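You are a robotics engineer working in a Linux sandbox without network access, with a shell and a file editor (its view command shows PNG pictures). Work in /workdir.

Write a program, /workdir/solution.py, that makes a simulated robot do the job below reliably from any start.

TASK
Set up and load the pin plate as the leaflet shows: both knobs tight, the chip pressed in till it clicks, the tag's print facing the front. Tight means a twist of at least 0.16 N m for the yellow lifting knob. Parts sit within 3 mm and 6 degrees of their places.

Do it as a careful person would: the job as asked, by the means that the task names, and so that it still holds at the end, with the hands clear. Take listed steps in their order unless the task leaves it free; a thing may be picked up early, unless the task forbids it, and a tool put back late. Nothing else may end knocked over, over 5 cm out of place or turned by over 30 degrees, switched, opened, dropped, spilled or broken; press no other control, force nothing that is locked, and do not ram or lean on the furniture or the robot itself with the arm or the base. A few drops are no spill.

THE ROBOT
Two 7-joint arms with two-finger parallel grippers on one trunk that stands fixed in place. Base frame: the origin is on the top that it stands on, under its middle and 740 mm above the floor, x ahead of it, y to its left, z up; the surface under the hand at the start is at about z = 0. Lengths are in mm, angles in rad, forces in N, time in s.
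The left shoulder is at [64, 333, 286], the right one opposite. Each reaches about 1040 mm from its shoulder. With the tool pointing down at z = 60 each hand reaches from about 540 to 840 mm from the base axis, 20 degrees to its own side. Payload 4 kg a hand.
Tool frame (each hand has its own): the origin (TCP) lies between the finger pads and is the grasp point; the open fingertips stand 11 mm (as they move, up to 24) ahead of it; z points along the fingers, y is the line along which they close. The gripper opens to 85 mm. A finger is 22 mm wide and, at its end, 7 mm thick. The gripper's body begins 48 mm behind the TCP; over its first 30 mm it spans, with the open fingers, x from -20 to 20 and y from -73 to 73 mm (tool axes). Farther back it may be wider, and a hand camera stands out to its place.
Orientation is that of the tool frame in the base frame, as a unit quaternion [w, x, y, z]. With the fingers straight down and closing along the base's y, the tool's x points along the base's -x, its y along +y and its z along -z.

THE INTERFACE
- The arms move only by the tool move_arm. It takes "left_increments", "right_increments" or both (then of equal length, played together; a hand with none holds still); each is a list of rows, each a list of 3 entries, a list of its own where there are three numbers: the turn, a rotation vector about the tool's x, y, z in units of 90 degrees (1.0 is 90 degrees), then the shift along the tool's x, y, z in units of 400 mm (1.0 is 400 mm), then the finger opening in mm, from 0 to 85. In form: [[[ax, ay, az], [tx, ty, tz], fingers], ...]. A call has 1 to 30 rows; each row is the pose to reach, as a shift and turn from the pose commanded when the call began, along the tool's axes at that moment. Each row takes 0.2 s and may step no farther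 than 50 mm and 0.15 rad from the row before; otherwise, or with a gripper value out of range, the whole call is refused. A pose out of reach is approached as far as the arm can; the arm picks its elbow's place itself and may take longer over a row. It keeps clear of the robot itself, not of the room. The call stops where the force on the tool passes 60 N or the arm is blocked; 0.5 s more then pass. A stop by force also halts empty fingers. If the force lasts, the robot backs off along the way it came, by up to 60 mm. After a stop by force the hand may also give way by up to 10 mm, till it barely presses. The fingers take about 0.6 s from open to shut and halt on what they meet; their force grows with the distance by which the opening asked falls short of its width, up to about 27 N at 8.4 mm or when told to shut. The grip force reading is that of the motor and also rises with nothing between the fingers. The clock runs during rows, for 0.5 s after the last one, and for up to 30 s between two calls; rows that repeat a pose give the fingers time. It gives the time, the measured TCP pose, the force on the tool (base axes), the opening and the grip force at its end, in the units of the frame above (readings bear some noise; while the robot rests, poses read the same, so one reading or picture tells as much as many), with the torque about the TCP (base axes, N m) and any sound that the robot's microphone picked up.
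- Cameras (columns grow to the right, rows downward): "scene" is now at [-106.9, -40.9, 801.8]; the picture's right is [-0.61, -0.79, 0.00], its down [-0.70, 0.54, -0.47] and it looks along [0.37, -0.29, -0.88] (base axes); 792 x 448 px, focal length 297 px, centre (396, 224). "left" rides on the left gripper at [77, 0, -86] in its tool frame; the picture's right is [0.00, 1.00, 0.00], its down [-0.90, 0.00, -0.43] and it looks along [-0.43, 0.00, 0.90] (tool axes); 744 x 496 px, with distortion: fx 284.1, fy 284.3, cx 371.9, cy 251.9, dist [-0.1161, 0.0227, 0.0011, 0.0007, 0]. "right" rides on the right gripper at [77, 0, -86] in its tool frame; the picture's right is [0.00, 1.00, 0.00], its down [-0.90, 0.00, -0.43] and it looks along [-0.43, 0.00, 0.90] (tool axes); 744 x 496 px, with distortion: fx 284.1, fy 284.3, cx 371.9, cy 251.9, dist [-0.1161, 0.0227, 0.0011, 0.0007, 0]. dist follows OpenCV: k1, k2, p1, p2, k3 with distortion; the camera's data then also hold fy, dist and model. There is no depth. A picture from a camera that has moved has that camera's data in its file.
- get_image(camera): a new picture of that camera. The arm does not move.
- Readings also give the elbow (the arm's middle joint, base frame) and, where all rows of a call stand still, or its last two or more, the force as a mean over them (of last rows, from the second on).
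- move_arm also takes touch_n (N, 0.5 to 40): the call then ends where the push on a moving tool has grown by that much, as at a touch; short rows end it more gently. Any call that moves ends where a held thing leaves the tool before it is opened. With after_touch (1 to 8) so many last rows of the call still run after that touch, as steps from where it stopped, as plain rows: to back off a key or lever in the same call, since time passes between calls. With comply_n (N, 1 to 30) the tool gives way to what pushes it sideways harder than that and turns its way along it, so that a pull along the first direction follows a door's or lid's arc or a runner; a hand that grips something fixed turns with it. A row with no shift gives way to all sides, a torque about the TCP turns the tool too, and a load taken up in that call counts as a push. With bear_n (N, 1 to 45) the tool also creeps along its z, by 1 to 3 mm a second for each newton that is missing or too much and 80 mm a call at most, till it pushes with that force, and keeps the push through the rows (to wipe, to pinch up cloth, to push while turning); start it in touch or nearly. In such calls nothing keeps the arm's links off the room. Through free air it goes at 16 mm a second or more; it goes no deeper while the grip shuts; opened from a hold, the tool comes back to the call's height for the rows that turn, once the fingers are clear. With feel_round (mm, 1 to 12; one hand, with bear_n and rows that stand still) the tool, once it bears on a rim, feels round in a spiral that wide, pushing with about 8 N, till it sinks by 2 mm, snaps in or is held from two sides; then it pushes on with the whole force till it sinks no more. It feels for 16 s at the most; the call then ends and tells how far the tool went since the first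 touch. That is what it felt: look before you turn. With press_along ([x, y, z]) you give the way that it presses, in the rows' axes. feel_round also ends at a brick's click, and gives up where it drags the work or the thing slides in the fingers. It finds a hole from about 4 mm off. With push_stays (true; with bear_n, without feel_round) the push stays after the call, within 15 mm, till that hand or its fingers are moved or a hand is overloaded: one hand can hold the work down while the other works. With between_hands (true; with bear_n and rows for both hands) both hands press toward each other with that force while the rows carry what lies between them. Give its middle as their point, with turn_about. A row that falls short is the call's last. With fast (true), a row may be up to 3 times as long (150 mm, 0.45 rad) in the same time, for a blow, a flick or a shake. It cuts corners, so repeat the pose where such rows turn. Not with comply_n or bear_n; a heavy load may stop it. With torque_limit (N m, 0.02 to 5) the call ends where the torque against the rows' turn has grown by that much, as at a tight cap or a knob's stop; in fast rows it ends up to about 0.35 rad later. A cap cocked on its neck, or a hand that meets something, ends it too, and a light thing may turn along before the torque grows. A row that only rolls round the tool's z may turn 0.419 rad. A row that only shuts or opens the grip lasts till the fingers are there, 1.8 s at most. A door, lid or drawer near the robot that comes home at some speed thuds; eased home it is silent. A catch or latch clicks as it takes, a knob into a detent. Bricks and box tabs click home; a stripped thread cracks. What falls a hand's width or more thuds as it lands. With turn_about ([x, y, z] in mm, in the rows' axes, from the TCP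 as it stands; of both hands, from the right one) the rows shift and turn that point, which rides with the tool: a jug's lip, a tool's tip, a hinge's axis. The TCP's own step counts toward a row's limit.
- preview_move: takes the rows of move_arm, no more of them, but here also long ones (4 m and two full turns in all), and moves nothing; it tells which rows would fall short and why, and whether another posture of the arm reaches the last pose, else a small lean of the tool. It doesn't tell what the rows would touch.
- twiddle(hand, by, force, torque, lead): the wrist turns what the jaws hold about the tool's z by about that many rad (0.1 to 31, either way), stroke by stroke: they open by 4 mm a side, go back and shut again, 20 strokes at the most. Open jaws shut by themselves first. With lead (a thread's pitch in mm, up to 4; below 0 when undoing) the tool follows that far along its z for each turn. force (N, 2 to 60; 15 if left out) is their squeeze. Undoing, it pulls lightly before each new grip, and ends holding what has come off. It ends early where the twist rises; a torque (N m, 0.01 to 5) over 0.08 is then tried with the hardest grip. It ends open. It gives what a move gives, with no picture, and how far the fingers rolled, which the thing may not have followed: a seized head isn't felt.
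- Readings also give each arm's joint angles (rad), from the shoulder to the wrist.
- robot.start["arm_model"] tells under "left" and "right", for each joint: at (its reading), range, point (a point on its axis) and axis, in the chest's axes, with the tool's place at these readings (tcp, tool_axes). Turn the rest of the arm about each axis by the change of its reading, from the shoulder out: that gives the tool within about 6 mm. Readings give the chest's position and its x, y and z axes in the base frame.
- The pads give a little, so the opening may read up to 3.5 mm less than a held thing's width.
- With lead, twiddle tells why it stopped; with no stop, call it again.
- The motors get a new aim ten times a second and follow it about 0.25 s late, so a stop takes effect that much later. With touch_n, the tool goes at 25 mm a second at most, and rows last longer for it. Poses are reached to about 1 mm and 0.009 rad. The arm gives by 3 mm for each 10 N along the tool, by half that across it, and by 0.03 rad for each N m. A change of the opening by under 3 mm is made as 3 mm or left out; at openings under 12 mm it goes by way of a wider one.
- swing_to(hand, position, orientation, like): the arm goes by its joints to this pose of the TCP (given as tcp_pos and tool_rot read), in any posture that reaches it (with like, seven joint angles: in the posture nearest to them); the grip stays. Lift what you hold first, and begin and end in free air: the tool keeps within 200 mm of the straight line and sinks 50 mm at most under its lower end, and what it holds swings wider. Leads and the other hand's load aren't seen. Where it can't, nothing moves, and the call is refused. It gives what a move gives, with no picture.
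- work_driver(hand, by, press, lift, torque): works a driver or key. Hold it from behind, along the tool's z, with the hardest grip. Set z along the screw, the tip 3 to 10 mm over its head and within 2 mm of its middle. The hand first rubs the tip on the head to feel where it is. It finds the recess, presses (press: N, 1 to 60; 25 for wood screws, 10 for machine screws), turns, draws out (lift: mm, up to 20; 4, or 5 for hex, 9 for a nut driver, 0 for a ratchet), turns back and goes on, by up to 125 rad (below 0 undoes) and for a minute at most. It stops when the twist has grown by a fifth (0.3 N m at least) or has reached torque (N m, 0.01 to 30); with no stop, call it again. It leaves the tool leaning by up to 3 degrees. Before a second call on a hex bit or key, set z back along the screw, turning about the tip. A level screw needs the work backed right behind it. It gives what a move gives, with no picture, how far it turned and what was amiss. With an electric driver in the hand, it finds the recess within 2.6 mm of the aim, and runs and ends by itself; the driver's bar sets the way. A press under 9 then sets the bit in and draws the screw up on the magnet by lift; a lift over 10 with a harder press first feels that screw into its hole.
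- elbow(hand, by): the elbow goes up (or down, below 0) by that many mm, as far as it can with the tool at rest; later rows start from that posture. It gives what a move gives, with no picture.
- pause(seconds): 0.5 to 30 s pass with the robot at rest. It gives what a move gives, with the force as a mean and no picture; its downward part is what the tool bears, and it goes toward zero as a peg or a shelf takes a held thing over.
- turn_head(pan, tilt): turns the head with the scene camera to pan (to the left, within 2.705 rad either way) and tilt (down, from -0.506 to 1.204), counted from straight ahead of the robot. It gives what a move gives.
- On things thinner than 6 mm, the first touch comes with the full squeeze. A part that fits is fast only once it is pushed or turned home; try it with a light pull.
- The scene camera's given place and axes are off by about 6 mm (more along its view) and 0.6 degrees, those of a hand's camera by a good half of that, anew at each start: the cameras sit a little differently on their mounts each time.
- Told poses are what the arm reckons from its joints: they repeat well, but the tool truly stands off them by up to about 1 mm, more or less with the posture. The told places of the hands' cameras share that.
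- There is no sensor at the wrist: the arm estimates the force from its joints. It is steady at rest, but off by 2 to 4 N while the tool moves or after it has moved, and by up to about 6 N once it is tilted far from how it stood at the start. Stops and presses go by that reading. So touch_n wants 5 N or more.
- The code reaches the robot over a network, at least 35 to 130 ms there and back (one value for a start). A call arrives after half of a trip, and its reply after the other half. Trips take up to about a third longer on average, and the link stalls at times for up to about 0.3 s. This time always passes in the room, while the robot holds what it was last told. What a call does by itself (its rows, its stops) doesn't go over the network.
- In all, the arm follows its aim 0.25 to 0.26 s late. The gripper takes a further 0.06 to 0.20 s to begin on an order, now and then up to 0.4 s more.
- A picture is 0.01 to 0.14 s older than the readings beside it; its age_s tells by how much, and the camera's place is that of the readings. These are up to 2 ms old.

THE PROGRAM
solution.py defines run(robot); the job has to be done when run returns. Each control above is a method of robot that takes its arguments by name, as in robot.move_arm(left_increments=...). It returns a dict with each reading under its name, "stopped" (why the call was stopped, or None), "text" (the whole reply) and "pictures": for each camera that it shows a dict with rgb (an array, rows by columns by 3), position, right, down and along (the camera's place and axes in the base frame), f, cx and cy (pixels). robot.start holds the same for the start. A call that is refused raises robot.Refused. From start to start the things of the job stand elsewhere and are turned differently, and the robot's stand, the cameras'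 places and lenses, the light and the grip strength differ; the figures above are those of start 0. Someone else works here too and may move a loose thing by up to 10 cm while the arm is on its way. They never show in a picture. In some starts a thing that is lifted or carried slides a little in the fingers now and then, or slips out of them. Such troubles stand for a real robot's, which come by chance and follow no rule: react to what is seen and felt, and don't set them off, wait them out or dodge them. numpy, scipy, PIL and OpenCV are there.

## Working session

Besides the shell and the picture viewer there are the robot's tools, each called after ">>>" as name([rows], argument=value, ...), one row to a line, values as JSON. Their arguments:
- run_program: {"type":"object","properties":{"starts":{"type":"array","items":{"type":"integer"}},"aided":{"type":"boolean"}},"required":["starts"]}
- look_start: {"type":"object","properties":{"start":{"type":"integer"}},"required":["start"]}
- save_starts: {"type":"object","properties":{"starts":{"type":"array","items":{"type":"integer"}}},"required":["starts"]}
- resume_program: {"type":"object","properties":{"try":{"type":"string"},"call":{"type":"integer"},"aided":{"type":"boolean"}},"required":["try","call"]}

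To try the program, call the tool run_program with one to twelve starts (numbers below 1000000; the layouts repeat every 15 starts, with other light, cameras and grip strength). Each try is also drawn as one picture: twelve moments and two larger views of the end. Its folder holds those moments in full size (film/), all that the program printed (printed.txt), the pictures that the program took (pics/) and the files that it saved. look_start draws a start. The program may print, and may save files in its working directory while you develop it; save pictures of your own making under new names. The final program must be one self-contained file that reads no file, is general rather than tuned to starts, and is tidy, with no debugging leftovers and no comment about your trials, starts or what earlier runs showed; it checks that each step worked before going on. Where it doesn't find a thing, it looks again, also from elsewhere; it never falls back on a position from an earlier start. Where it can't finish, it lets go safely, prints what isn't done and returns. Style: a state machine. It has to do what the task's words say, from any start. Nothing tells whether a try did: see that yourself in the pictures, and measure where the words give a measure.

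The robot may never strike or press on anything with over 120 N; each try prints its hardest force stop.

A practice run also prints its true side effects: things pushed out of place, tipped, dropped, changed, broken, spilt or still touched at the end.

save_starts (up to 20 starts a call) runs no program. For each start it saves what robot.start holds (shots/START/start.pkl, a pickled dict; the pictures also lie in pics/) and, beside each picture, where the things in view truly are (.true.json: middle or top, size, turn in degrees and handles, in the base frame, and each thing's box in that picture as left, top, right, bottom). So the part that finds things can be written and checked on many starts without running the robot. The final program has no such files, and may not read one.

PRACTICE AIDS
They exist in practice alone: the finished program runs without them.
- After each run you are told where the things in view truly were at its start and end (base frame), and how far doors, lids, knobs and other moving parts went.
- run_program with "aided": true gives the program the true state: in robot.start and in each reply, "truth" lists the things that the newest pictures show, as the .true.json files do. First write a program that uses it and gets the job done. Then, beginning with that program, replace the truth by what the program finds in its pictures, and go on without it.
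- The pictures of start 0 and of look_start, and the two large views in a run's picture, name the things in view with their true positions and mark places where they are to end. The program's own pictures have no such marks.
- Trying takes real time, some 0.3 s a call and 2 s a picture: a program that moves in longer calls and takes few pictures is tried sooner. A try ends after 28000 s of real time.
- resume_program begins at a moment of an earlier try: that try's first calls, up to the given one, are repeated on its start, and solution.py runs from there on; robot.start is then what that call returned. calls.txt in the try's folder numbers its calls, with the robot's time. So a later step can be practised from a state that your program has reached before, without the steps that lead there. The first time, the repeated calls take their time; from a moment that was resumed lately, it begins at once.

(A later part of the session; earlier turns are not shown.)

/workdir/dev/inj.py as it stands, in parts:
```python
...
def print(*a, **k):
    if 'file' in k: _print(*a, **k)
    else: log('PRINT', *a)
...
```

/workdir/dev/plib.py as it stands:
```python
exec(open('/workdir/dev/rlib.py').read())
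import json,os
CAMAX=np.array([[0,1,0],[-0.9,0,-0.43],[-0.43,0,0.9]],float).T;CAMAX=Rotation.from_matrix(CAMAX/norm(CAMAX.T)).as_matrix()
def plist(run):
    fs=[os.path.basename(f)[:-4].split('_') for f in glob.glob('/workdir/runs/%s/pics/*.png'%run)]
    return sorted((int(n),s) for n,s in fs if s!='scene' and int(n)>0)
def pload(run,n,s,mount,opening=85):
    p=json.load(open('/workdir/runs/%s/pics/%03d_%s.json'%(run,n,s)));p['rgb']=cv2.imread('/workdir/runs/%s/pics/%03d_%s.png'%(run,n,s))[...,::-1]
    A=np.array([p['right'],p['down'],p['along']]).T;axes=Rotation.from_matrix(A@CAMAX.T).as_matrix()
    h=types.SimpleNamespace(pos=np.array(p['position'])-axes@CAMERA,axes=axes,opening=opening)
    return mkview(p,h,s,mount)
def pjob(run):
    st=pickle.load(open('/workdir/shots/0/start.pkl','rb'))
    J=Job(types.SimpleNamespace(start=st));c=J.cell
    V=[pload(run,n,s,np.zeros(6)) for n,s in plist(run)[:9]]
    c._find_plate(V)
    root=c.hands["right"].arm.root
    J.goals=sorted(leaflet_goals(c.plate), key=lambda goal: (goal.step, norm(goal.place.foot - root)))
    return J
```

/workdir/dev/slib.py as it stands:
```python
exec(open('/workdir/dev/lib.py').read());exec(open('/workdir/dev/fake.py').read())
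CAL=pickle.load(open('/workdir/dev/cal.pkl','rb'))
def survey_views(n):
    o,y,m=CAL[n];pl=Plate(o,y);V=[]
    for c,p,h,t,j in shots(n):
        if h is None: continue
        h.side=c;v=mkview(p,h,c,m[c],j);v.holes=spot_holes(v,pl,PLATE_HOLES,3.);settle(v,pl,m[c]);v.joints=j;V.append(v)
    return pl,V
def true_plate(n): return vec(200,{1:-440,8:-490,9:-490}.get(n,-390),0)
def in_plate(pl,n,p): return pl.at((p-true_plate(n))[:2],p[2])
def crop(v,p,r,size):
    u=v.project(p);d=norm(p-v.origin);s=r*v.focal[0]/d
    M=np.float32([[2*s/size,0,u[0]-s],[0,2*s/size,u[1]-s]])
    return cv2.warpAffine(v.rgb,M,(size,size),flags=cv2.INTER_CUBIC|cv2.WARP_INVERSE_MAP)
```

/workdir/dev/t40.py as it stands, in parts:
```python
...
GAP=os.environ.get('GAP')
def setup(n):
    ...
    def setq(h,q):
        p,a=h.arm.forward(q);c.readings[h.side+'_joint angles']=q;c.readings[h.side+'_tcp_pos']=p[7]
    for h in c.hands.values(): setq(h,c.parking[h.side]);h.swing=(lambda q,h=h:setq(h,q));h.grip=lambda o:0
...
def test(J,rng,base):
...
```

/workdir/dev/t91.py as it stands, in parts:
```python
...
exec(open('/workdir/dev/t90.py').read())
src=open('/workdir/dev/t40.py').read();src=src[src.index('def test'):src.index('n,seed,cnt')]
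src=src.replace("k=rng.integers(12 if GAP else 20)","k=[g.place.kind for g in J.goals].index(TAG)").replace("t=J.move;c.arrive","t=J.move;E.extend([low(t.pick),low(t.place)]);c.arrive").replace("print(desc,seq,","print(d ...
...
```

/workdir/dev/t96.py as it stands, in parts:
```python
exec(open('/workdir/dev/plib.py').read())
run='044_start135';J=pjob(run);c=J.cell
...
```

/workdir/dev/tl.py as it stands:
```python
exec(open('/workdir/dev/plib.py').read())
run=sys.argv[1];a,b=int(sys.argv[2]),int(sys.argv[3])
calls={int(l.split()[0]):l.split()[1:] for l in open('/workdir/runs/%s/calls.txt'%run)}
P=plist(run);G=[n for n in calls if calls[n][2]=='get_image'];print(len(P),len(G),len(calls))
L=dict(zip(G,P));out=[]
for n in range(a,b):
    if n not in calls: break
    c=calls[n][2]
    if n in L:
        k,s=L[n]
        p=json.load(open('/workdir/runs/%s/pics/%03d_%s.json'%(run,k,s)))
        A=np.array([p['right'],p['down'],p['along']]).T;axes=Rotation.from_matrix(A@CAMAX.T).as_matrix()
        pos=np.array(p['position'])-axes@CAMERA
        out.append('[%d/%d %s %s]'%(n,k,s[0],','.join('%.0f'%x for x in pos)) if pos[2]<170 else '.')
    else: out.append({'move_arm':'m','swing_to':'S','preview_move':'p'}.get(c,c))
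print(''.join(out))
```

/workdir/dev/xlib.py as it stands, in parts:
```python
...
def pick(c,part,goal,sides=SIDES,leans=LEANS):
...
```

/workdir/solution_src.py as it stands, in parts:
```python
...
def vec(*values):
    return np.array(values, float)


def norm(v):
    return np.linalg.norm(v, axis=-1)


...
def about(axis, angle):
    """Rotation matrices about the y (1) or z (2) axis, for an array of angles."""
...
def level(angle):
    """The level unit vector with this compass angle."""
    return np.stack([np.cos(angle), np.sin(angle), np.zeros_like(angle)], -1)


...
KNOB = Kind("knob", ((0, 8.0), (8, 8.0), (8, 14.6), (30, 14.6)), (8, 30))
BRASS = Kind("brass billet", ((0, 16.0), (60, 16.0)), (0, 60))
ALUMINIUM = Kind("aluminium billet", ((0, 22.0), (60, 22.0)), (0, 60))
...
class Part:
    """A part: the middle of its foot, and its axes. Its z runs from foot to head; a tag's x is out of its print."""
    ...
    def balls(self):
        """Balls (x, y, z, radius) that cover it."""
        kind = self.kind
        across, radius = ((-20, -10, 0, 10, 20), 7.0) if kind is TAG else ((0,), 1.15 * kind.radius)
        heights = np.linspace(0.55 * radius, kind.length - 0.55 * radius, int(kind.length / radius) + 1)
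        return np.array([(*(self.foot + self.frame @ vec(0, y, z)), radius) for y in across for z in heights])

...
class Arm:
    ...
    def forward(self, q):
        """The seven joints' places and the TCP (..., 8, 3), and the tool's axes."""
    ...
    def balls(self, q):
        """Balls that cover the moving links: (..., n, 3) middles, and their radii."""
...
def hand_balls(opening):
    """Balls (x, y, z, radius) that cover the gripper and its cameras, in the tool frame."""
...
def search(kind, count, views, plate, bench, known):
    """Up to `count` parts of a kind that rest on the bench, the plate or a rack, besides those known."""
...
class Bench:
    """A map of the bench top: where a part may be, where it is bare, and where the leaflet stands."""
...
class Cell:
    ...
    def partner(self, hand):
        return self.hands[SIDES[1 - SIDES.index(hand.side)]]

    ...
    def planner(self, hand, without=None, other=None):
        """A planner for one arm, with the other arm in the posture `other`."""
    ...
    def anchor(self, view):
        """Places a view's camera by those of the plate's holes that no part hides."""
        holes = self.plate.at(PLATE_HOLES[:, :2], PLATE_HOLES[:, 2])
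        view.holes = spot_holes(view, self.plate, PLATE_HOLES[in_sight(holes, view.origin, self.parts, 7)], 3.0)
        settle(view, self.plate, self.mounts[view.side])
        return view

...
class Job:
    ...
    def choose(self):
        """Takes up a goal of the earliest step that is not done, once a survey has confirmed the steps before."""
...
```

```bash
cd /workdir && cat src/10_arm.py; cat dev/trace.py; nproc
```

```text
# -------------------------------------------------------------- kinematics

class Arm:
    """Forward and inverse kinematics of one arm, for arrays of postures."""

    AXES = (2, 1, 2, 1, 2, 1, 2)
    FLANGE = np.diag([-1.0, -1.0, 1.0])

    def __init__(self, start, side):
        model = start["arm_model"][side]
        points = np.array(model["point"] + [model["tcp"]], float)
        axes = unit(np.array(model["axis"], float))
        for i, angle in enumerate(model["at"]):
            back = turn(-axes[i] * angle)
            points[i + 1:] = (points[i + 1:] - points[i]) @ back.T + points[i]
            axes[i + 1:] = axes[i + 1:] @ back.T
        points += start["chest position"]
        self.sign = np.round(axes[:, 1] + axes[:, 2])
        self.limits = np.array(model["range"], float)
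        self.root = points[0]
        self.links = np.diff(points, axis=0)
        self.shoulder = vec(*points[0, :2], points[1, 2])
        self.upper, self.fore, self.hand = np.diff(points[[1, 3, 5, 7], 2])

    def forward(self, q):
        """The seven joints' places and the TCP (..., 8, 3), and the tool's axes."""
        angles = np.asarray(q) * self.sign
        frame = np.eye(3)
        points = [np.broadcast_to(self.root, angles.shape[:-1] + (3,))]
        for i, axis in enumerate(self.AXES):
            frame = frame @ about(axis, angles[..., i])
            points.append(points[-1] + frame @ self.links[i])
        return np.stack(points, -2), frame @ self.FLANGE

    @staticmethod
    def _zyz(m, flip):
        return (np.arctan2(flip * m[..., 1, 2], flip * m[..., 0, 2]),
                flip * np.arccos(np.clip(m[..., 2, 2], -1, 1)),
                np.arctan2(flip * m[..., 2, 1], -flip * m[..., 2, 0]))

    def inverse(self, pos, axes, style):
        """Postures for tool poses, and whether each reaches its pose. A style
        is (swivel of the elbow, sign of joint 2, sign of joint 6)."""
        swivel, shoulder_flip, wrist_flip = np.moveaxis(np.asarray(style), -1, 0)
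        wrist = pos - self.hand * axes[..., 2]
        aim = wrist
        for _ in range(3):
            ahead, span = unit(aim - self.shoulder), norm(aim - self.shoulder)
            cosine = (span ** 2 - self.upper ** 2 - self.fore ** 2) / (2 * self.upper * self.fore)
            bend = np.arccos(np.clip(cosine, -1, 1))
            rise = np.arctan2(self.fore * np.sin(bend), self.upper + self.fore * np.cos(bend))
            across = unit(np.cross(UP, ahead))
            over = np.cross(ahead, across)
            c, s = np.cos(swivel)[..., None], np.sin(swivel)[..., None]
            y = c * across - s * over
            z = np.cos(rise)[..., None] * ahead + np.sin(rise)[..., None] * (c * over + s * across)
            upper = np.stack([np.cross(y, z), y, z], -1)
            rest = np.swapaxes(upper @ about(1, bend), -1, -2) @ axes @ self.FLANGE
            q = np.stack(self._zyz(upper, shoulder_flip) + (bend,) + self._zyz(rest, wrist_flip), -1)
            q = q * self.sign
            miss = pos - self.forward(q)[0][..., 7, :]
            aim = aim + miss
        return q, norm(miss) < 2.0

    def rolled(self, q, angle):
        """Postures with the tool rolled about its own z."""
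        return q + np.eye(7)[6] * self.sign[6] * angle

    def lowered(self, q, drop, steps=4):
        """The postures in which rows end that lower the tool: the robot moves its joints as little as it can."""
        for _ in range(steps):
            points, axes = self.forward(q[:, None] + 1e-4 * np.eye(8, 7, -1))
            spins = axes[:, 1:] @ np.swapaxes(axes[:, :1], -1, -2)
            rates = np.concatenate([points[:, 1:, 7] - points[:, :1, 7], spins[..., (2, 0, 1), (1, 2, 0)]], -1) / 1e-4
            q = q - np.linalg.pinv(rates)[:, 2] * drop / steps
        return q

    def slack(self, q):
        """How far each joint is from its nearer end."""
        return np.minimum(q - self.limits[:, 0], self.limits[:, 1] - q)

    def balls(self, q):
        """Balls that cover the moving links: (..., n, 3) middles, and their radii."""
        p = self.forward(q)[0]
        spans = ((1, 3, (0.3, 0.45, 0.6, 0.75, 0.9, 1.0), 56), (3, 5, (0.2, 0.4, 0.6, 0.8, 1.0), 50),
                 (5, 6, (0.25, 0.5, 0.75), 42))
        middles = [p[..., a, :] * (1 - t) + p[..., b, :] * t for a, b, ts, _ in spans for t in ts]
        return np.stack(middles, -2), np.array([r for _, _, ts, r in spans for _ in ts], float)


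def fingertip(opening):
    """How far the fingertips stand ahead of the TCP at an opening."""
    link = 57.0
    return 24.0 - link + np.sqrt(link ** 2 - max(opening / 2 - 6.0, 0.0) ** 2)


def hand_balls(opening):
    """Balls (x, y, z, radius) that cover the gripper and its cameras, in the tool frame."""
    tip, half = fingertip(opening), opening / 2
    knee = vec(53 + 0.12 * opening, -68 - 0.28 * opening)
    balls = []
    for s in (-1, 1):
        balls += [(x, s * (half + 3.5), tip - back, 3.9) for x in (-7.7, 7.7) for back in (3.3, 12, 21, 30)]
        balls += [(0, s * (half + 8), tip - back, 6.5) for back in (12, 23, 34)]
        for x in (-9, 9):
            balls += [(x, s * (half + out), tip - 46, 10) for out in (8, 22)] + [(x, s * (half / 2 + 10), tip / 2 - 52, 11)]
            for t in (0.5, 1.0):
                y, z = vec(half + 24, tip - 50) * (1 - t) + knee * t
                balls.append((x, s * y, z, 12))
        balls += [(0, s * 12, -68, 20), (0, s * 22, -92, 23), (83, s * 8, -103, 22), (62, s * 26, -160, 25)]
    balls += [(0, 0, z, 39) for z in (-132, -165)] + [(55, 0, -120, 14), (-41, 0, -92, 16), (-41, 0, -114, 16)]
    return np.array(balls, float)


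def carry(balls, pos, axes):
    """The middles of tool-frame balls at tool poses: (..., n, 3)."""
    return pos[..., None, :] + balls[:, :3] @ np.swapaxes(axes, -1, -2)


class Obstacles:
    """Upright cylinders, boxes and capsules that the arm has to stay out of."""

    def __init__(self):
        self.posts, self.boxes, self.capsules = [], [], []

    def post(self, place, radius, top):
        self.posts.append((place[0], place[1], radius, top))

    def box(self, middle, half, axes):
        self.boxes.append((np.asarray(middle, float), np.asarray(half, float), axes))

    def capsule(self, a, b, radius):
        self.capsules.append((np.asarray(a, float), np.asarray(b, float), radius))

    def gap(self, middles, radii):
        """The least distance from each set of balls (..., n, 3) to anything."""
        gap = np.full(middles.shape[:-1], 1e3)
        if self.posts:
            posts = np.array(self.posts)
            low = middles[..., 2] - radii < posts[:, 3].max() + 30
            p = middles[low][:, None, :]
            out = np.hypot(p[..., 0] - posts[:, 0], p[..., 1] - posts[:, 1]) - posts[:, 2]
            over = p[..., 2] - posts[:, 3]
            d = np.hypot(np.maximum(out, 0), np.maximum(over, 0)) + np.minimum(np.maximum(out, over), 0)
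            gap[low] = np.minimum(gap[low], d.min(-1))
        for middle, half, axes in self.boxes:
            out = np.abs((middles - middle) @ axes) - half
            gap = np.minimum(gap, norm(np.maximum(out, 0)) + np.minimum(out.max(-1), 0))
        for a, b, radius in self.capsules:
            gap = np.minimum(gap, segment_gap(middles, a, b) - radius)
        return (gap - radii).min(-1)


def segment_gap(points, a, b):
    """Distance from points to the segment a-b."""
    t = np.clip(((points - a) * (b - a)).sum(-1) / np.maximum(((b - a) ** 2).sum(-1), 1e-9), 0, 1)
    return norm(points - a - t[..., None] * (b - a))




# ======== development tracing (not part of the final program)
import pickle, time, types
np.set_printoptions(precision=2, suppress=True, linewidth=250)
LOG = open('log.txt', 'a')
COUNT = [0]
def log(*a):
    print(*a, file=LOG, flush=True)
_print = print
def print(*a, **k):
    _print(*a, **k)
    if 'file' not in k: log('PRINT', *a)
def lean_of(ax): return np.degrees(np.arcsin(ax[2,0])),np.degrees(np.arctan2(ax[0,1],-ax[1,1]))
def show(t):
    return '%s %s%s->%s%s %s c%.1f open%.0f pick(l%.0f h%.0f) place(l%.0f h%.0f) foot%s'%(t.part.kind.name,t.part.middle.round(1),'' if t.part.upright else 'L' if abs(t.part.axis[2])<.5 else 'U',t.goal.place.middle.round(1),'' if t.goal.step else ' RELAY'+('' if t.goal.place.upright else ' lying'),t.pick.hand.side,t.cost,t.opening,*lean_of(t.pick.axes),*lean_of(t.place.axes),t.grasp.part.foot)
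TRUTH = [None]
def truth_near(p, d=45):
    t = TRUTH[0] or []; t = t['things'] if isinstance(t, dict) else t
    return [(o['name'], o['centre'], o['tilt'], o['yaw']) for o in t if norm(np.array(o['centre']) - p) < d and 'plate' not in o['name'] and 'rack' not in o['name']]
_call = Hand.call
def call(self, control, **a):
    r = _call(self, control, **a); COUNT[0] += 1
    if 'truth' in r: TRUTH[0] = r['truth']
    opts = {k: v for k, v in a.items() if k in ('touch_n', 'bear_n', 'feel_round', 'torque_limit')}
    rows = a.get(self.side + '_increments')
    extra = [l for l in r['text'].split('\n') if l and not l.startswith(('stopped', 'left_', 'right_', 'chest', 'head', 'clock', 'truth', 'left joints', 'right joints'))]
    if control == 'get_image':
        p = r['pictures'][self.side]
        log('    %d t%.0f picture %d' % (COUNT[0], self.readings['clock'], len(PICS)), self.side, 'truth', truth_near(self.pos - 20 * UP, 90) if len(truth_near(self.pos - 20 * UP, 90)) < 3 else '...')
        PICS.append(1)
        pickle.dump((self.side, p, types.SimpleNamespace(pos=self.pos, axes=self.axes, opening=self.opening, side=self.side), r.get('truth')), open('p%03d.pkl' % (len(PICS) - 1), 'wb'))
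    else:
        log('    %d t%.0f' % (COUNT[0], r['clock']), control[:5], self.side[0], len(rows) if rows else '', opts or '', 'pos', self.pos, 'F', self.force, 'T', np.array(self._read('ft_torque')), 'op', self.opening, 'gf', self._read('gripper_force'), 'q', self.joints if control == 'swing_to' or opts else '', r['stopped'] or '', ' | '.join(extra)[:300])
    return r
PICS = []
Hand.call = call
def traced(name):
    f = getattr(Job, name)
    def g(self):
        t0 = time.process_time()
        log(name.upper() + (' ' + show(self.move) if name == 'fetch' else ''))
        try:
            return f(self)
        finally:
            if name == 'survey':
                log('  plate', self.cell.plate, self.cell.mounts, self.cell.bench and self.cell.bench.leaflet)
                log('  parts', [(p.kind.name[:3], p.middle.round().astype(int).tolist(), round(p.axis[2])) for p in self.cell.parts])
                log('  done', [int(g.done) for g in self.goals], 'cpu %.1f' % (time.process_time() - t0))
            if name == 'choose':
                c = self.cell
                pickle.dump(dict(plate=(c.plate.origin, c.plate.yaw), mounts=c.mounts, bench=c.bench.__dict__, parts=[(p.kind.name, p.foot, p.frame) for p in c.parts],
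                    goals=[(g.place.kind.name, g.place.foot, g.done, c.parts.index(g.part) if g.part else None) for g in self.goals]), open('state%04d.pkl' % COUNT[0], 'wb'))
    g.__name__ = name
    setattr(Job, name, g)
for _n in 'survey choose fetch lift carry seat thread release drag press tighten recover leave'.split():
    if hasattr(Job, _n): traced(_n)
_bias = Cell.bias
def bias(self, hand, point):
    b = _bias(self, hand, point); log('  bias', b, 'at', point); return b
Cell.bias = bias
_sp = Job._sight_part
def sight_part(self, views, reach):
    was = self.move.part.middle
    try:
        return _sp(self, views, reach)
    finally:
        p = self.move.part
        log('  sighted', p.middle, 'moved', p.middle - was, 'score %.2f' % fit_resting(p, views[-1:], self.cell.plate, 1)[1], truth_near(was, 20))
Job._sight_part = sight_part
_sg = Job._sighting
def sighting(self, goal, views):
    r = _sg(self, goal, views)
    if len(views) == 1 or r[1] > 0.2: log('  sighting', goal.place.kind.name, goal.place.middle, 'score %.2f' % r[1], r[0].middle - goal.place.middle, truth_near(goal.place.middle, 20) if len(views) == 1 else '')
    return r
Job._sighting = sighting
_can = Hand.can_roll
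def can_roll(self, angle):
    COUNT[0] += 1
    r = _can(self, angle); log('    %d preview' % COUNT[0], angle, r); return r
Hand.can_roll = can_roll
BYNAME = {k.name: k for k in KINDS}
def restore(robot, run_name, call, state=None):
    st = pickle.load(open('/workdir/shots/0/start.pkl', 'rb'))
    r = robot.pause(seconds=0.5); COUNT[0] = call + 1
    st.update(r)
    try: robot.start = st
    except Exception: robot.start.update(st)
    J = Job(robot); c = J.cell
    s = pickle.load(open('/workdir/runs/%s/state%04d.pkl' % (run_name, state or call), 'rb'))
    c.plate = Plate(*s['plate']); c.mounts = s['mounts']; c.bench = Bench.__new__(Bench); c.bench.__dict__.update(s['bench'])
    c.parts = [Part(BYNAME[k], f, m) for k, f, m in s['parts']]
    G = leaflet_goals(c.plate)
    for k, f, done, i in s['goals']:
        g = min(G, key=lambda g: norm(g.place.foot - f)); g.done = done; g.part = None if i is None else c.parts[i]; J.goals.append(g)
    return J
def steps(J, state, until):
    while state and not until(state):
        try: state = state()
        except Setback as e:
            print(state.__name__, e); J.setbacks += 1; state = J.recover if J.setbacks < 3 else None
    return state
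2
```

```bash
cd /workdir && cat dev/lib.py dev/t40.py; cat > dev/t100.py <<'E'
exec(open('/workdir/dev/plib.py').read())
np.set_printoptions(precision=2, suppress=True, linewidth=200)
run='047_start142'
J=pjob(run);c=J.cell
def setq(h,q):
    p,a=h.arm.forward(q);c.readings[h.side+'_joint angles']=q;c.readings[h.side+'_tcp_pos']=p[7]
for h in c.hands.values(): setq(h,c.parking[h.side]);h.swing=(lambda q,h=h:setq(h,q));h.grip=lambda o:0
P=plist(run)
def views(a,b):
    V=[pload(run,n,s,c.mounts[s]) for n,s in P if a<=n<=b]
    return [c.anchor(v) for v in V]
V=views(605,657)
c.bench=Bench(V,c.plate,[np.zeros(3),c.hands['right'].arm.root])
for g in J.goals:
    if g.step<3 and not (g.place.kind is KNOB and g.place.foot[1]<-400):
        g.part=Part(g.place.kind,g.place.foot,g.place.frame);g.done=True;c.parts.append(g.part)
for k,p in ((BRASS,(338,-772)),(ALUMINIUM,(83,-237)),(ALUMINIUM,(146,-812)),(BRASS,(344,-230))): c.parts.append(Part(k,vec(*p,0)))
F=search(KNOB,1,V,c.plate,c.bench,c.parts);print([(p.foot,p.axis) for p in F],c.bench.leaflet)
pickle.dump(dict(plate=(c.plate.origin, c.plate.yaw), mounts=c.mounts, bench=c.bench.__dict__, parts=[(p.kind.name, p.foot, p.frame) for p in c.parts],
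   goals=[(g.place.kind.name, g.place.foot, g.done, c.parts.index(g.part) if g.part else None) for g in J.goals]), open('runs/047_start142/state0500.pkl', 'wb'))
k=Part(KNOB,vec(91,-526,0));c.parts.append(k)
J.checked_step=2
s=J.choose();t=J.move;h=t.pick.hand
print(h.side,t.cost,t.goal.step,t.goal.place.middle,t.pick.above,t.place.above)
pl=c.planner(h,k,c.partner(h).joints)
path=pl.path(t.pick.above,t.place.above,np.r_[hand_balls(t.grasp.width),t.grasp.part.balls()],True)
a=t.pick.above
for q in path:
    print(q);print(h.arm.forward(np.linspace(a,q,6))[0][:,7].round());a=q
print(h.arm.limits)
E
OPENBLAS_NUM_THREADS=1 python3 dev/t100.py
```

```text
import glob,pickle,sys,time,types
exec(compile(''.join(open(f).read() for f in sorted(glob.glob('/workdir/src/*.py'))),'/workdir/solution_src.py','exec'))
open('/workdir/solution_src.py','w').write(''.join(open(f).read() for f in sorted(glob.glob('/workdir/src/*.py'))))
np.set_printoptions(precision=2,suppress=True,linewidth=200)
def shots(n):
    return pickle.load(open(glob.glob('/workdir/runs/00[78]_start%d/shots.pkl'%(n+15))[0],'rb'))
def save(f,im): cv2.imwrite('/workdir/pics/'+f,np.clip(im,0,255).astype(np.uint8)[...,::-1] if im.ndim==3 else np.clip(im,0,255).astype(np.uint8))
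def tile(ims,cols):
    h=max(i.shape[0] for i in ims);w=max(i.shape[1] for i in ims)
    W=np.zeros((h*((len(ims)+cols-1)//cols),w*cols,3),np.float32)
    for k,i in enumerate(ims):
        if i.ndim==2: i=np.dstack([i]*3)
        W[k//cols*h:k//cols*h+i.shape[0],k%cols*w:k%cols*w+i.shape[1]]=i
    return W
_ST=pickle.load(open('/workdir/shots/0/start.pkl','rb'));ARMS={s:Arm(_ST,s) for s in SIDES}
def mkview(p,h,side,mount,Q={}):
    hb=hand_balls(h.opening);B=[np.c_[carry(hb,h.pos,h.axes),hb[:,3]]]
    for s,a in ARMS.items():
        B.append([(*a.shoulder[:2],z,50) for z in range(110,320,30)])
        if s in Q: B.append(np.c_[a.balls(np.array(Q[s]))])
    return View(p,side,mount,np.concatenate(B))
# offline: rescue planning for randomly dropped parts
exec(open('/workdir/dev/slib.py').read())
import os
GAP=os.environ.get('GAP')
def setup(n):
    st=pickle.load(open('/workdir/shots/%d/start.pkl'%n,'rb'))
    J=Job(types.SimpleNamespace(start=st));c=J.cell
    pl,V=survey_views(n);c.plate=pl;c.bench=Bench(V,pl,[vec(0,0,0),vec(60,-330,0)]);c.look_around=lambda s,f:V
    def setq(h,q):
        p,a=h.arm.forward(q);c.readings[h.side+'_joint angles']=q;c.readings[h.side+'_tcp_pos']=p[7]
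    for h in c.hands.values(): setq(h,c.parking[h.side]);h.swing=(lambda q,h=h:setq(h,q));h.grip=lambda o:0
    J.survey()
    return J
def test(J,rng,base):
    c=J.cell;c.parts=[Part(k,f.copy(),m.copy()) for k,f,m in base]
    for g in J.goals: g.part=None;g.done=False
    k=rng.integers(12 if GAP else 20)
    for g in J.goals[:k+1]:
        cand=[p for p in J.loose() if p.kind is g.place.kind]
        p=min(cand,key=lambda p:(p.upright,norm(p.middle-g.place.middle)))
        src=p.middle;p.put(g.place);g.part=p;g.done=True
    g.part=None;g.done=False;kind=p.kind
    for _ in range(300):
        t=rng.choice([0,1,rng.uniform(),rng.uniform()]);xy=src+t*(g.place.middle-src)+rng.normal(0,35,3)
        if GAP: xy=c.plate.at(vec(rng.uniform(-40,70),rng.choice([-1,1])*rng.uniform(165,222)),0)
        lying=rng.uniform()<{PIN:1,TAG:1,KNOB:.3,CHIP:.3}.get(kind,.5)
        h,_=resting(kind,lying)
        fr=about(2,rng.uniform(0,7))@about(1,np.pi*rng.integers(2)*(kind not in BILLETS)-lying*np.pi/2)
        m=vec(*xy[:2],c.plate.floor(xy)+h);q=Part(kind,m-fr[:,2]*kind.length/2,fr)
        pts=m+rng.uniform(-1,1,(6000,3))*35;pts=pts[q.contains(pts)]
        if (c.plate.floor(pts)>pts[:,2]+0.3).any() or any(o.contains(pts).any() for o in c.parts if o is not p): continue
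        if any(norm(c.plate.local(pts)-s).min()<4 for s in STUDS): continue
        i,j=((m[:2]-WORK_AREA[0])/MAP_STEP).astype(int)
        if not(0<=i<c.bench.open.shape[0] and 0<=j<c.bench.open.shape[1] and c.bench.open[i,j]): continue
        break
    p.put(q);desc='%2d %-8s %s loc%s z%.0f h%.0f ax%.0f'%(k,kind.name[:8],m[:2].round(),c.plate.local(m).round(),m[2],np.degrees(np.arctan2(q.axis[1],q.axis[0])),q.axis[2])
    t0=time.process_time();seq=[];J.stuck=[];c.drags=[];c.tried=[];J.moves=0
    try:
        while not(any(x.part is p for x in J.goals)) and len(seq)<8:
            J.checked_step=3;s=J.choose()
            if s==J.drag:
                d=J.move;c.drags.append(d);ac=(d.shift-p.axis*(p.axis@d.shift))*(p.kind is not TAG);p.put(p.moved(d.shift-ac/2));seq.append('drag %s'%d.shift.round());continue
            if s!=J.fetch: J.goal.done=True;continue
            t=J.move;c.arrive(t.pick,t.opening);c.go(t.pick.hand,t.place.above,np.r_[hand_balls(t.grasp.width),t.grasp.part.balls()],t.part)
            for x in J.goals:
                if x.part is t.part: x.part=None;x.done=False
            t.part.put(t.goal.entry)
            if not t.goal.step: c.tried.append(t.goal.entry)
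            if t.goal.step: t.goal.part=t.part;t.goal.done=True
            seq.append(('' if t.part is p else 'other ')+('goal' if t.goal.step else 'up' if t.goal.place.upright else 'side')+' %.1f'%t.cost)
            if t.part is p and (t.goal.step or t.goal.place.upright): break
            if t.part is not p and t.goal.step: seq.append('SKIPPED');break
    except Setback as e: seq.append('SETBACK '+str(e))
    print(desc,seq,'%.0fs'%(time.process_time()-t0),flush=True)
n,seed,cnt=map(int,sys.argv[1:4])
J=setup(n);base=[(p.kind,p.foot,p.frame) for p in J.cell.parts]
for i in range(seed,seed+cnt):
    print(i,end=' ');test(J,np.random.default_rng(i),base)
[(array([ 50.06, -44.65,  -0.25]), array([0., 0., 1.]))] (array([ -37.06, -489.48,   -0.25]), np.float64(0.07853981633974483), np.float64(216.00000000000006))
right 4.813648050316948 0 [222.     2.    14.75] [-0.91  0.29  0.    2.43  0.47  0.73  0.51] [ 0.78  0.44 -0.    2.13 -0.65  0.68 -1.03]
[ 0.13  0.2  -0.12  2.29 -0.3   0.66 -0.39]
[[  94. -526.  116.]
 [ 168. -496.  115.]
 [ 232. -446.  117.]
 [ 282. -377.  123.]
 [ 311. -294.  133.]
 [ 316. -202.  148.]]
[ 0.78  0.44 -0.    2.13 -0.65  0.68 -1.03]
[[ 316. -202.  148.]
 [ 309. -159.  143.]
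 [ 296. -117.  138.]
 [ 278.  -76.  131.]
 [ 254.  -37.  124.]
 [ 224.   -0.  116.]]
[[-3.05  3.05]
 [-2.2   2.2 ]
 [-3.05  3.05]
 [ 0.03  2.53]
 [-3.05  3.05]
 [-2.04  2.04]
 [-3.05  3.05]]
```

```bash
cd /workdir && python3 dev/tl.py 047_start143 380 760 | sed 's/m\{12,\}/M+/g; s/\(S\+\.\)\{3,\}/~/g' | cut -c1-3500; echo; python3 dev/tl.py 047_start152 1 420 | sed 's/m\{12,\}/M+/g; s/\(S\+\.\)\{3,\}/~/g' | cut -c1-4000
```

```text
143 143 831
pM+SmSS[467/513 l 82,-224,116]m[469/515 l 81,-224,64]mmmmmSS[477/524 l 242,-77,117]mmmmm[483/530 l 242,-76,117]mSS[487/534 l 237,-78,114]m[489/536 l 237,-77,64]mmmmmS[496/543 l 199,-358,115]M+S[512/560 l 199,-358,115]M+S[528/576 l 238,-79,114]mmmmm[534/583 l 237,-79,115]mS[537/586 l 229,-85,114]m[539/588 l 229,-85,63]mmmmmS[546/595 l 198,-358,114]mmmmmmmmm[556/605 l 199,-358,115]mSS[560/609 l 199,-358,105]mmpM+SSm~Sm~SmS[693/747 r 172,-833,146]m[695/749 r 172,-833,95]mmmmmmmm~S[717/771 r 181,-819,134]S[719/773 r 158,-823,133]S[721/775 r 163,-819,134]S[723/777 r 185,-841,134]Sm~SmS[736/791 r 82,-920,110]m[738/793 r 83,-920,60]mmmmmSS[746/801 r 148,-445,144]mmmmm[752/807 r 147,-445,144]mS[755/811 r 113,-687,168]m[757/813 r 113,-687,95]mm

126 126 720
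SSm~Sm~mS[27/34 l 205,-575,107]m[29/37 l 208,-574,41]mmmmmSSSS[39/49 l 152,-334,123]mmmmmmmmmmmSSm~Sm~mS[77/97 l 216,-149,123]m[79/99 l 218,-148,78]mmmmmS[86/107 l 168,-319,124]mmmmmmmmmmm[98/121 l 167,-319,124]mS[101/124 l 217,-113,124]m[103/127 l 216,-113,78]mmmmmS[110/134 l 167,-358,123]mmmmmmmmmmm[122/148 l 167,-358,124]SSmS[127/155 r 292,-627,123]m[129/157 r 293,-628,75]mmmmmSS[137/165 r 149,-420,124]mmmmm[143/172 r 149,-421,123]mS[146/175 r 291,-669,124]m[148/177 r 291,-669,77]mmmmmSS[156/186 r 144,-472,124]mmmmm[162/192 r 143,-472,124]mS[165/196 r 216,-670,125]m[167/198 r 216,-670,77]mmmmmS[174/205 r 185,-444,124]mmmmm[180/212 r 185,-444,124]SmSS[185/218 l 251,-150,122]m[187/220 l 252,-148,76]mmmmmS[194/227 l 233,-315,122]mmmmm[200/234 l 233,-314,122]mS[203/237 l 253,-113,124]m[205/239 l 253,-112,77]mmmmmS[212/247 l 234,-363,124]mmmmm[218/253 l 233,-363,123]SSmS[223/259 r 251,-634,124]m[225/261 r 250,-634,77]mmmmmS[232/268 r 225,-444,124]mmmmm[238/274 r 224,-444,123]SmSS[243/280 l 288,-149,124]m[245/282 l 288,-148,77]mmmmmS[252/289 l 277,-339,123]mmmmm[258/296 l 276,-339,124]SSmS[263/301 r 251,-670,124]m[265/303 r 250,-670,77]mmmmmS[272/310 r 258,-424,124]mmmmm[278/317 r 258,-424,124]mS[281/320 r 288,-114,123]m[283/322 r 286,-114,78]mmmmmS[290/330 r 259,-464,123]mmmmm[296/336 r 258,-464,124]m~Sm~mS[321/363 l 44,-200,115]m[323/365 l 45,-199,63]mmmmmSS[331/373 l 201,-262,116]mmmmmmmmm[341/383 l 201,-261,115]mSS[345/388 l 201,-261,105]mmpM+
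```

```bash
cd /workdir && OPENBLAS_NUM_THREADS=1 timeout 550 python3 dev/pverify.py 047 2>&1 | tail -30
```

```text
047_start142 tag tilt 3.7 print 0.00 pin xy0.7 z-0.5..+0.3 s0.00; kno xy3.6 z-2.5..-0.1 s0.06; tag xy2.9 z-3.2..-3.2 s0.47; chi xy0.2 z-0.5..-0.5 s0.63; bra xy4.0 z-4.4..-4.2 s0.17; alu xy2.7 z+1.9..+2.8 s0.11;
047_start143 tag tilt 0.1 print 0.87 pin xy1.3 z-1.4..+0.5 s0.34; kno xy0.5 z-0.9..-0.4 s0.57; chi xy0.1 z+0.1..+0.1 s0.61; tag xy0.9 z-0.5..-0.5 s0.65; bra xy1.9 z-1.3..-1.1 s0.52; alu xy1.4 z-0.7..-0.0 s0.47;
047_start144 tag tilt 0.3 print 0.89 pin xy0.9 z-1.3..+0.4 s0.36; kno xy0.6 z-0.9..-0.8 s0.56; chi xy0.3 z+0.1..+0.1 s0.60; tag xy1.0 z-0.9..-0.9 s0.63; bra xy1.5 z-1.4..-1.0 s0.53; alu xy1.2 z-0.9..-0.6 s0.46;
047_start145 tag tilt 1.3 print 0.89 pin xy0.9 z-0.8..+0.5 s0.36; kno xy0.3 z-0.9..+0.1 s0.55; tag xy0.6 z-0.4..-0.4 s0.56; chi xy0.1 z+0.3..+0.3 s0.60; bra xy0.7 z-1.4..-0.9 s0.52; alu xy1.1 z-0.9..-0.7 s0.49;
047_start146 tag tilt 0.8 print 0.93 pin xy1.1 z-1.2..+0.8 s0.35; kno xy0.4 z-0.9..+0.0 s0.56; tag xy0.1 z-1.2..-1.2 s0.55; chi xy0.0 z+0.7..+0.7 s0.59; bra xy1.8 z-1.8..-1.2 s0.50; alu xy2.0 z-1.0..-0.9 s0.49;
047_start147 tag tilt 0.7 print 0.91 pin xy1.0 z-1.2..+0.2 s0.37; kno xy0.5 z-0.8..-0.0 s0.55; tag xy0.5 z-0.6..-0.6 s0.56; chi xy0.2 z+0.6..+0.6 s0.60; bra xy1.0 z-1.5..-1.2 s0.51; alu xy1.2 z-1.0..-0.8 s0.48;
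047_start148 tag tilt 2.9 print 0.93 pin xy1.7 z-2.0..+0.1 s0.31; kno xy0.3 z-1.0..-0.9 s0.58; tag xy0.6 z-0.4..-0.4 s0.52; chi xy0.1 z+0.0..+0.0 s0.59; bra xy1.6 z-2.1..-1.4 s0.50; alu xy0.8 z-1.2..-1.1 s0.49;
047_start149 tag tilt 0.7 print 0.90 pin xy1.2 z-1.7..+1.0 s0.34; kno xy0.2 z-1.0..-0.1 s0.58; tag xy0.5 z-0.8..-0.8 s0.58; chi xy0.2 z+0.2..+0.2 s0.60; bra xy1.4 z-1.8..-1.6 s0.51; alu xy1.9 z-1.3..-1.0 s0.48;
047_start150 tag tilt 0.5 print 0.90 pin xy1.0 z-0.8..+0.6 s0.37; kno xy0.3 z-0.8..-0.1 s0.59; tag xy0.7 z-0.5..-0.5 s0.59; chi xy0.1 z+0.3..+0.3 s0.61; bra xy1.5 z-1.7..-1.4 s0.54; alu xy2.2 z-1.1..-0.9 s0.51;
047_start151 tag tilt 0.8 print 0.85 pin xy1.2 z-3.1..+0.2 s0.28; kno xy0.2 z-1.4..-0.8 s0.56; chi xy0.1 z+0.2..+0.2 s0.60; tag xy1.0 z-0.9..-0.9 s0.60; bra xy1.3 z-1.6..-1.5 s0.51; alu xy1.3 z-0.3..-0.2 s0.46;
047_start152 tag tilt 1.3 print 0.92 pin xy1.3 z-1.0..+0.2 s0.35; kno xy0.2 z-1.0..-0.8 s0.57; tag xy0.5 z-0.8..-0.8 s0.52; chi xy0.2 z+0.2..+0.2 s0.59; bra xy2.5 z-1.9..-1.1 s0.50; alu xy1.8 z-1.0..-0.9 s0.50;
047_start153 tag tilt 0.7 print 0.89 pin xy1.0 z-0.8..+0.5 s0.40; kno xy0.2 z-0.8..-0.2 s0.58; tag xy0.7 z-0.5..-0.5 s0.55; chi xy0.0 z+0.2..+0.2 s0.62; bra xy2.1 z-1.7..-1.3 s0.52; alu xy2.4 z-1.1..-1.1 s0.52;
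```

```bash
cd /workdir && cat > dev/t101.py <<'E'
# offline: parts that come to rest against something
src=open('/workdir/dev/t40.py').read();src=src[:src.index('n,seed,cnt')]
src=src.replace("k=rng.integers(12 if GAP else 20)","k=rng.choice([rng.integers(12),12,13,14,15,rng.integers(16,20)],p=[.4,.12,.1,.1,.1,.18])")
src=src.replace("        if GAP: xy=","        xy=where(rng,kind,c)\n        if GAP: xy=")
src=src.replace("        i,j=((m[:2]","        if (norm(pts[:,:2])<50).any() or (norm(pts[:,:2]-c.hands['right'].arm.root[:2])<47).any(): continue\n        if c.bench.leaflet and ((pts-c.bench.leaflet[0])@about(2,c.bench.leaflet[1]))[:,0].min()<2 and abs(((m-c.bench.leaflet[0])@about(2,c.bench.leaflet[1]))[1])<c.bench.leaflet[2]+20: continue\n        i,j=((m[:2]")
exec(src)
W=sys.argv[1]
def where(rng,kind,c):
    if W=='mast': return level(rng.uniform(-2.2,1.0))*(50+kind.radius+rng.uniform(0,1)**2*45)
    if W=='col': return c.hands['right'].arm.root*(1,1,0)+level(rng.uniform(-np.pi,np.pi))*(47+kind.radius+rng.uniform(0,1)**2*35)
    if W=='leaf':
        e,y,h=c.bench.leaflet;return e+about(2,y)@vec(kind.radius+2+rng.uniform(0,1)**2*35,rng.uniform(-h,h),0)
    return vec(rng.uniform(-100,420),rng.uniform(-900,150),0)
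n,seed,cnt=map(int,sys.argv[2:5])
J=setup(n);base=[(p.kind,p.foot,p.frame) for p in J.cell.parts]
for i in range(seed,seed+cnt):
    print(i,end=' ');test(J,np.random.default_rng(i),base)
E
ls shots | tr '\n' ' '; export OPENBLAS_NUM_THREADS=1; (timeout 500 python3 dev/t101.py mast 7 0 30 > /tmp/m1.txt 2>&1 &  timeout 500 python3 dev/t101.py col 3 100 30 > /tmp/c1.txt 2>&1; wait); cut -c1-170 /tmp/m1.txt /tmp/c1.txt
```

```text
0 1 10 11 12 13 14 2 3 4 5 6 7 8 9 0 10 pin      [ 85. -42.] loc[-114.  348.] z6 h1 ax0 ['up 5.3'] 9s
1 18 aluminiu [ 65. -31.] loc[-135.  359.] z30 h0 ax1 ['other goal 2.4', 'SKIPPED'] 6s
2 10 pin      [ 19. -73.] loc[-181.  317.] z6 h60 ax0 ['side 4.5', 'goal 3.8'] 6s
3  9 pin      [ -6. -58.] loc[-206.  333.] z6 h-165 ax0 ['other goal 1.8', 'SKIPPED'] 31s
4 12 knob     [65. 43.] loc[-135.  434.] z15 h-169 ax-1 ['other goal 2.0', 'SKIPPED'] 13s
5 15 knob     [-50. -97.] loc[-249.  293.] z15 h0 ax1 ['goal 5.1'] 4s
6  5 pin      [ 10. -85.] loc[-189.  306.] z6 h161 ax0 ['side 5.4', 'goal 3.9'] 15s
7 18 aluminiu [77. 28.] loc[-123.  418.] z22 h-68 ax0 ['side 6.2', 'goal 4.1'] 54s
8 17 aluminiu [70. 17.] loc[-130.  407.] z30 h0 ax1 ['other goal 3.2', 'SKIPPED'] 6s
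9  5 pin      [ 28. -50.] loc[-172.  341.] z6 h43 ax0 ['other goal 2.2', 'SKIPPED'] 49s
10  9 pin      [ 65. -72.] loc[-135.  318.] z6 h136 ax0 ['side 4.0', 'goal 3.5'] 8s
11 12 knob     [55. 61.] loc[-145.  451.] z15 h0 ax1 ['other goal 2.1', 'SKIPPED'] 2s
12 17 aluminiu [83. 65.] loc[-117.  455.] z22 h37 ax0 ['goal 4.2'] 1s
13 19 brass bi [83. 72.] loc[-117.  462.] z16 h146 ax0 ['side 5.5', 'goal 3.7'] 58s
14  1 pin      [ 54. -46.] loc[-146.  344.] z6 h25 ax0 ['other goal 2.0', 'SKIPPED'] 52s
15 15 knob     [ 80. -72.] loc[-120.  318.] z15 h-22 ax-1 ['side 5.0', 'up 3.6'] 15s
16 12 knob     [ -3. -86.] loc[-203.  304.] z15 h-83 ax0 ['side 2.7', 'up 3.9'] 18s
17  8 pin      [-25. -76.] loc[-225.  314.] z6 h91 ax0 ['side 4.3', 'goal 2.5'] 8s
18 14 chip     [ 49. -39.] loc[-151.  351.] z10 h-65 ax-1 ['other up 3.3', 'other goal 2.6', 'SKIPPED'] 21s
19 17 aluminiu [  40. -102.] loc[-160.  288.] z30 h0 ax1 ['goal 3.0'] 6s
20 12 knob     [74.  2.] loc[-126.  392.] z15 h0 ax1 ['other goal 1.6', 'SKIPPED'] 2s
21 13 tag      [ 72. -42.] loc[-128.  348.] z2 h115 ax0 ['side 3.4', 'up 3.4'] 6s
22  9 pin      [-31. -62.] loc[-231.  328.] z6 h-160 ax0 ['goal 6.9'] 3s
23 14 chip     [72.  7.] loc[-128.  397.] z10 h140 ax-1 ['other up 3.6', 'other goal 2.4', 'SKIPPED'] 21s
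24 12 knob     [80. 36.] loc[-120.  426.] z15 h18 ax-1 ['side 5.5', 'up 5.2'] 16s
100 13 tag      [  -8. -309.] loc[-207.   82.] z1 h-19 ax0 ['other goal 1.7', 'SKIPPED'] 25s
101  3 pin      [   6. -321.] loc[-193.   70.] z6 h93 ax0 ['other goal 1.7', 'SKIPPED'] 42s
102 13 tag      [  48. -403.] loc[-151.  -12.] z1 h93 ax0 ['side 3.0', 'up 3.8'] 4s
103  6 pin      [  12. -268.] loc[-188.  123.] z6 h111 ax0 ['goal 6.8'] 2s
104 14 chip     [ 111. -265.] loc[-88. 126.] z32 h36 ax0 ['goal 3.7'] 1s
105 18 aluminiu [ 115. -283.] loc[-84. 108.] z50 h0 ax1 ['goal 4.1'] 4s
106  6 pin      [  83. -378.] loc[-116.   13.] z6 h28 ax0 ['other goal 1.1', 'SKIPPED'] 154s
107 12 knob     [  18. -404.] loc[-181.  -13.] z14 h-91 ax0 ['up 5.4'] 7s
108 14 chip     [ 128. -356.] loc[-72.  35.] z30 h0 ax1 ['other goal 3.4', 'SKIPPED'] 2s
109 18 aluminiu [ 115. -281.] loc[-84. 110.] z50 h0 ax1 ['goal 4.3'] 5s
110 12 knob     [   4. -369.] loc[-195.   21.] z15 h0 ax1 ['other goal 1.6', 'SKIPPED'] 2s
111  5 pin      [  16. -298.] loc[-183.   93.] z6 h54 ax0 ['other goal 2.2', 'SKIPPED'] 49s
112 16 brass bi [ 134. -286.] loc[-65. 105.] z50 h0 ax1 ['goal 3.3'] 7s
113  3 pin      [  -8. -350.] loc[-207.   41.] z6 h66 ax0 ['other goal 1.7', 'SKIPPED'] 50s
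114  1 pin      [ 139. -365.] loc[-60.  26.] z26 h-97 ax0 ['goal 5.1'] 1s
115 13 tag      [  58. -408.] loc[-141.  -17.] z1 h108 ax0 ['side 4.9', 'up 4.4'] 14s
116 16 brass bi [ 117. -303.] loc[-82.  88.] z50 h0 ax1 ['other goal 4.2', 'SKIPPED'] 10s
117  1 pin      [  33. -388.] loc[-166.    3.] z6 h126 ax0 ['other goal 2.6', 'SKIPPED'] 53s
118 19 brass bi [  10. -377.] loc[-189.   13.] z30 h0 ax1 ['SETBACK no brass billet is in sight and in reach'] 55s
```

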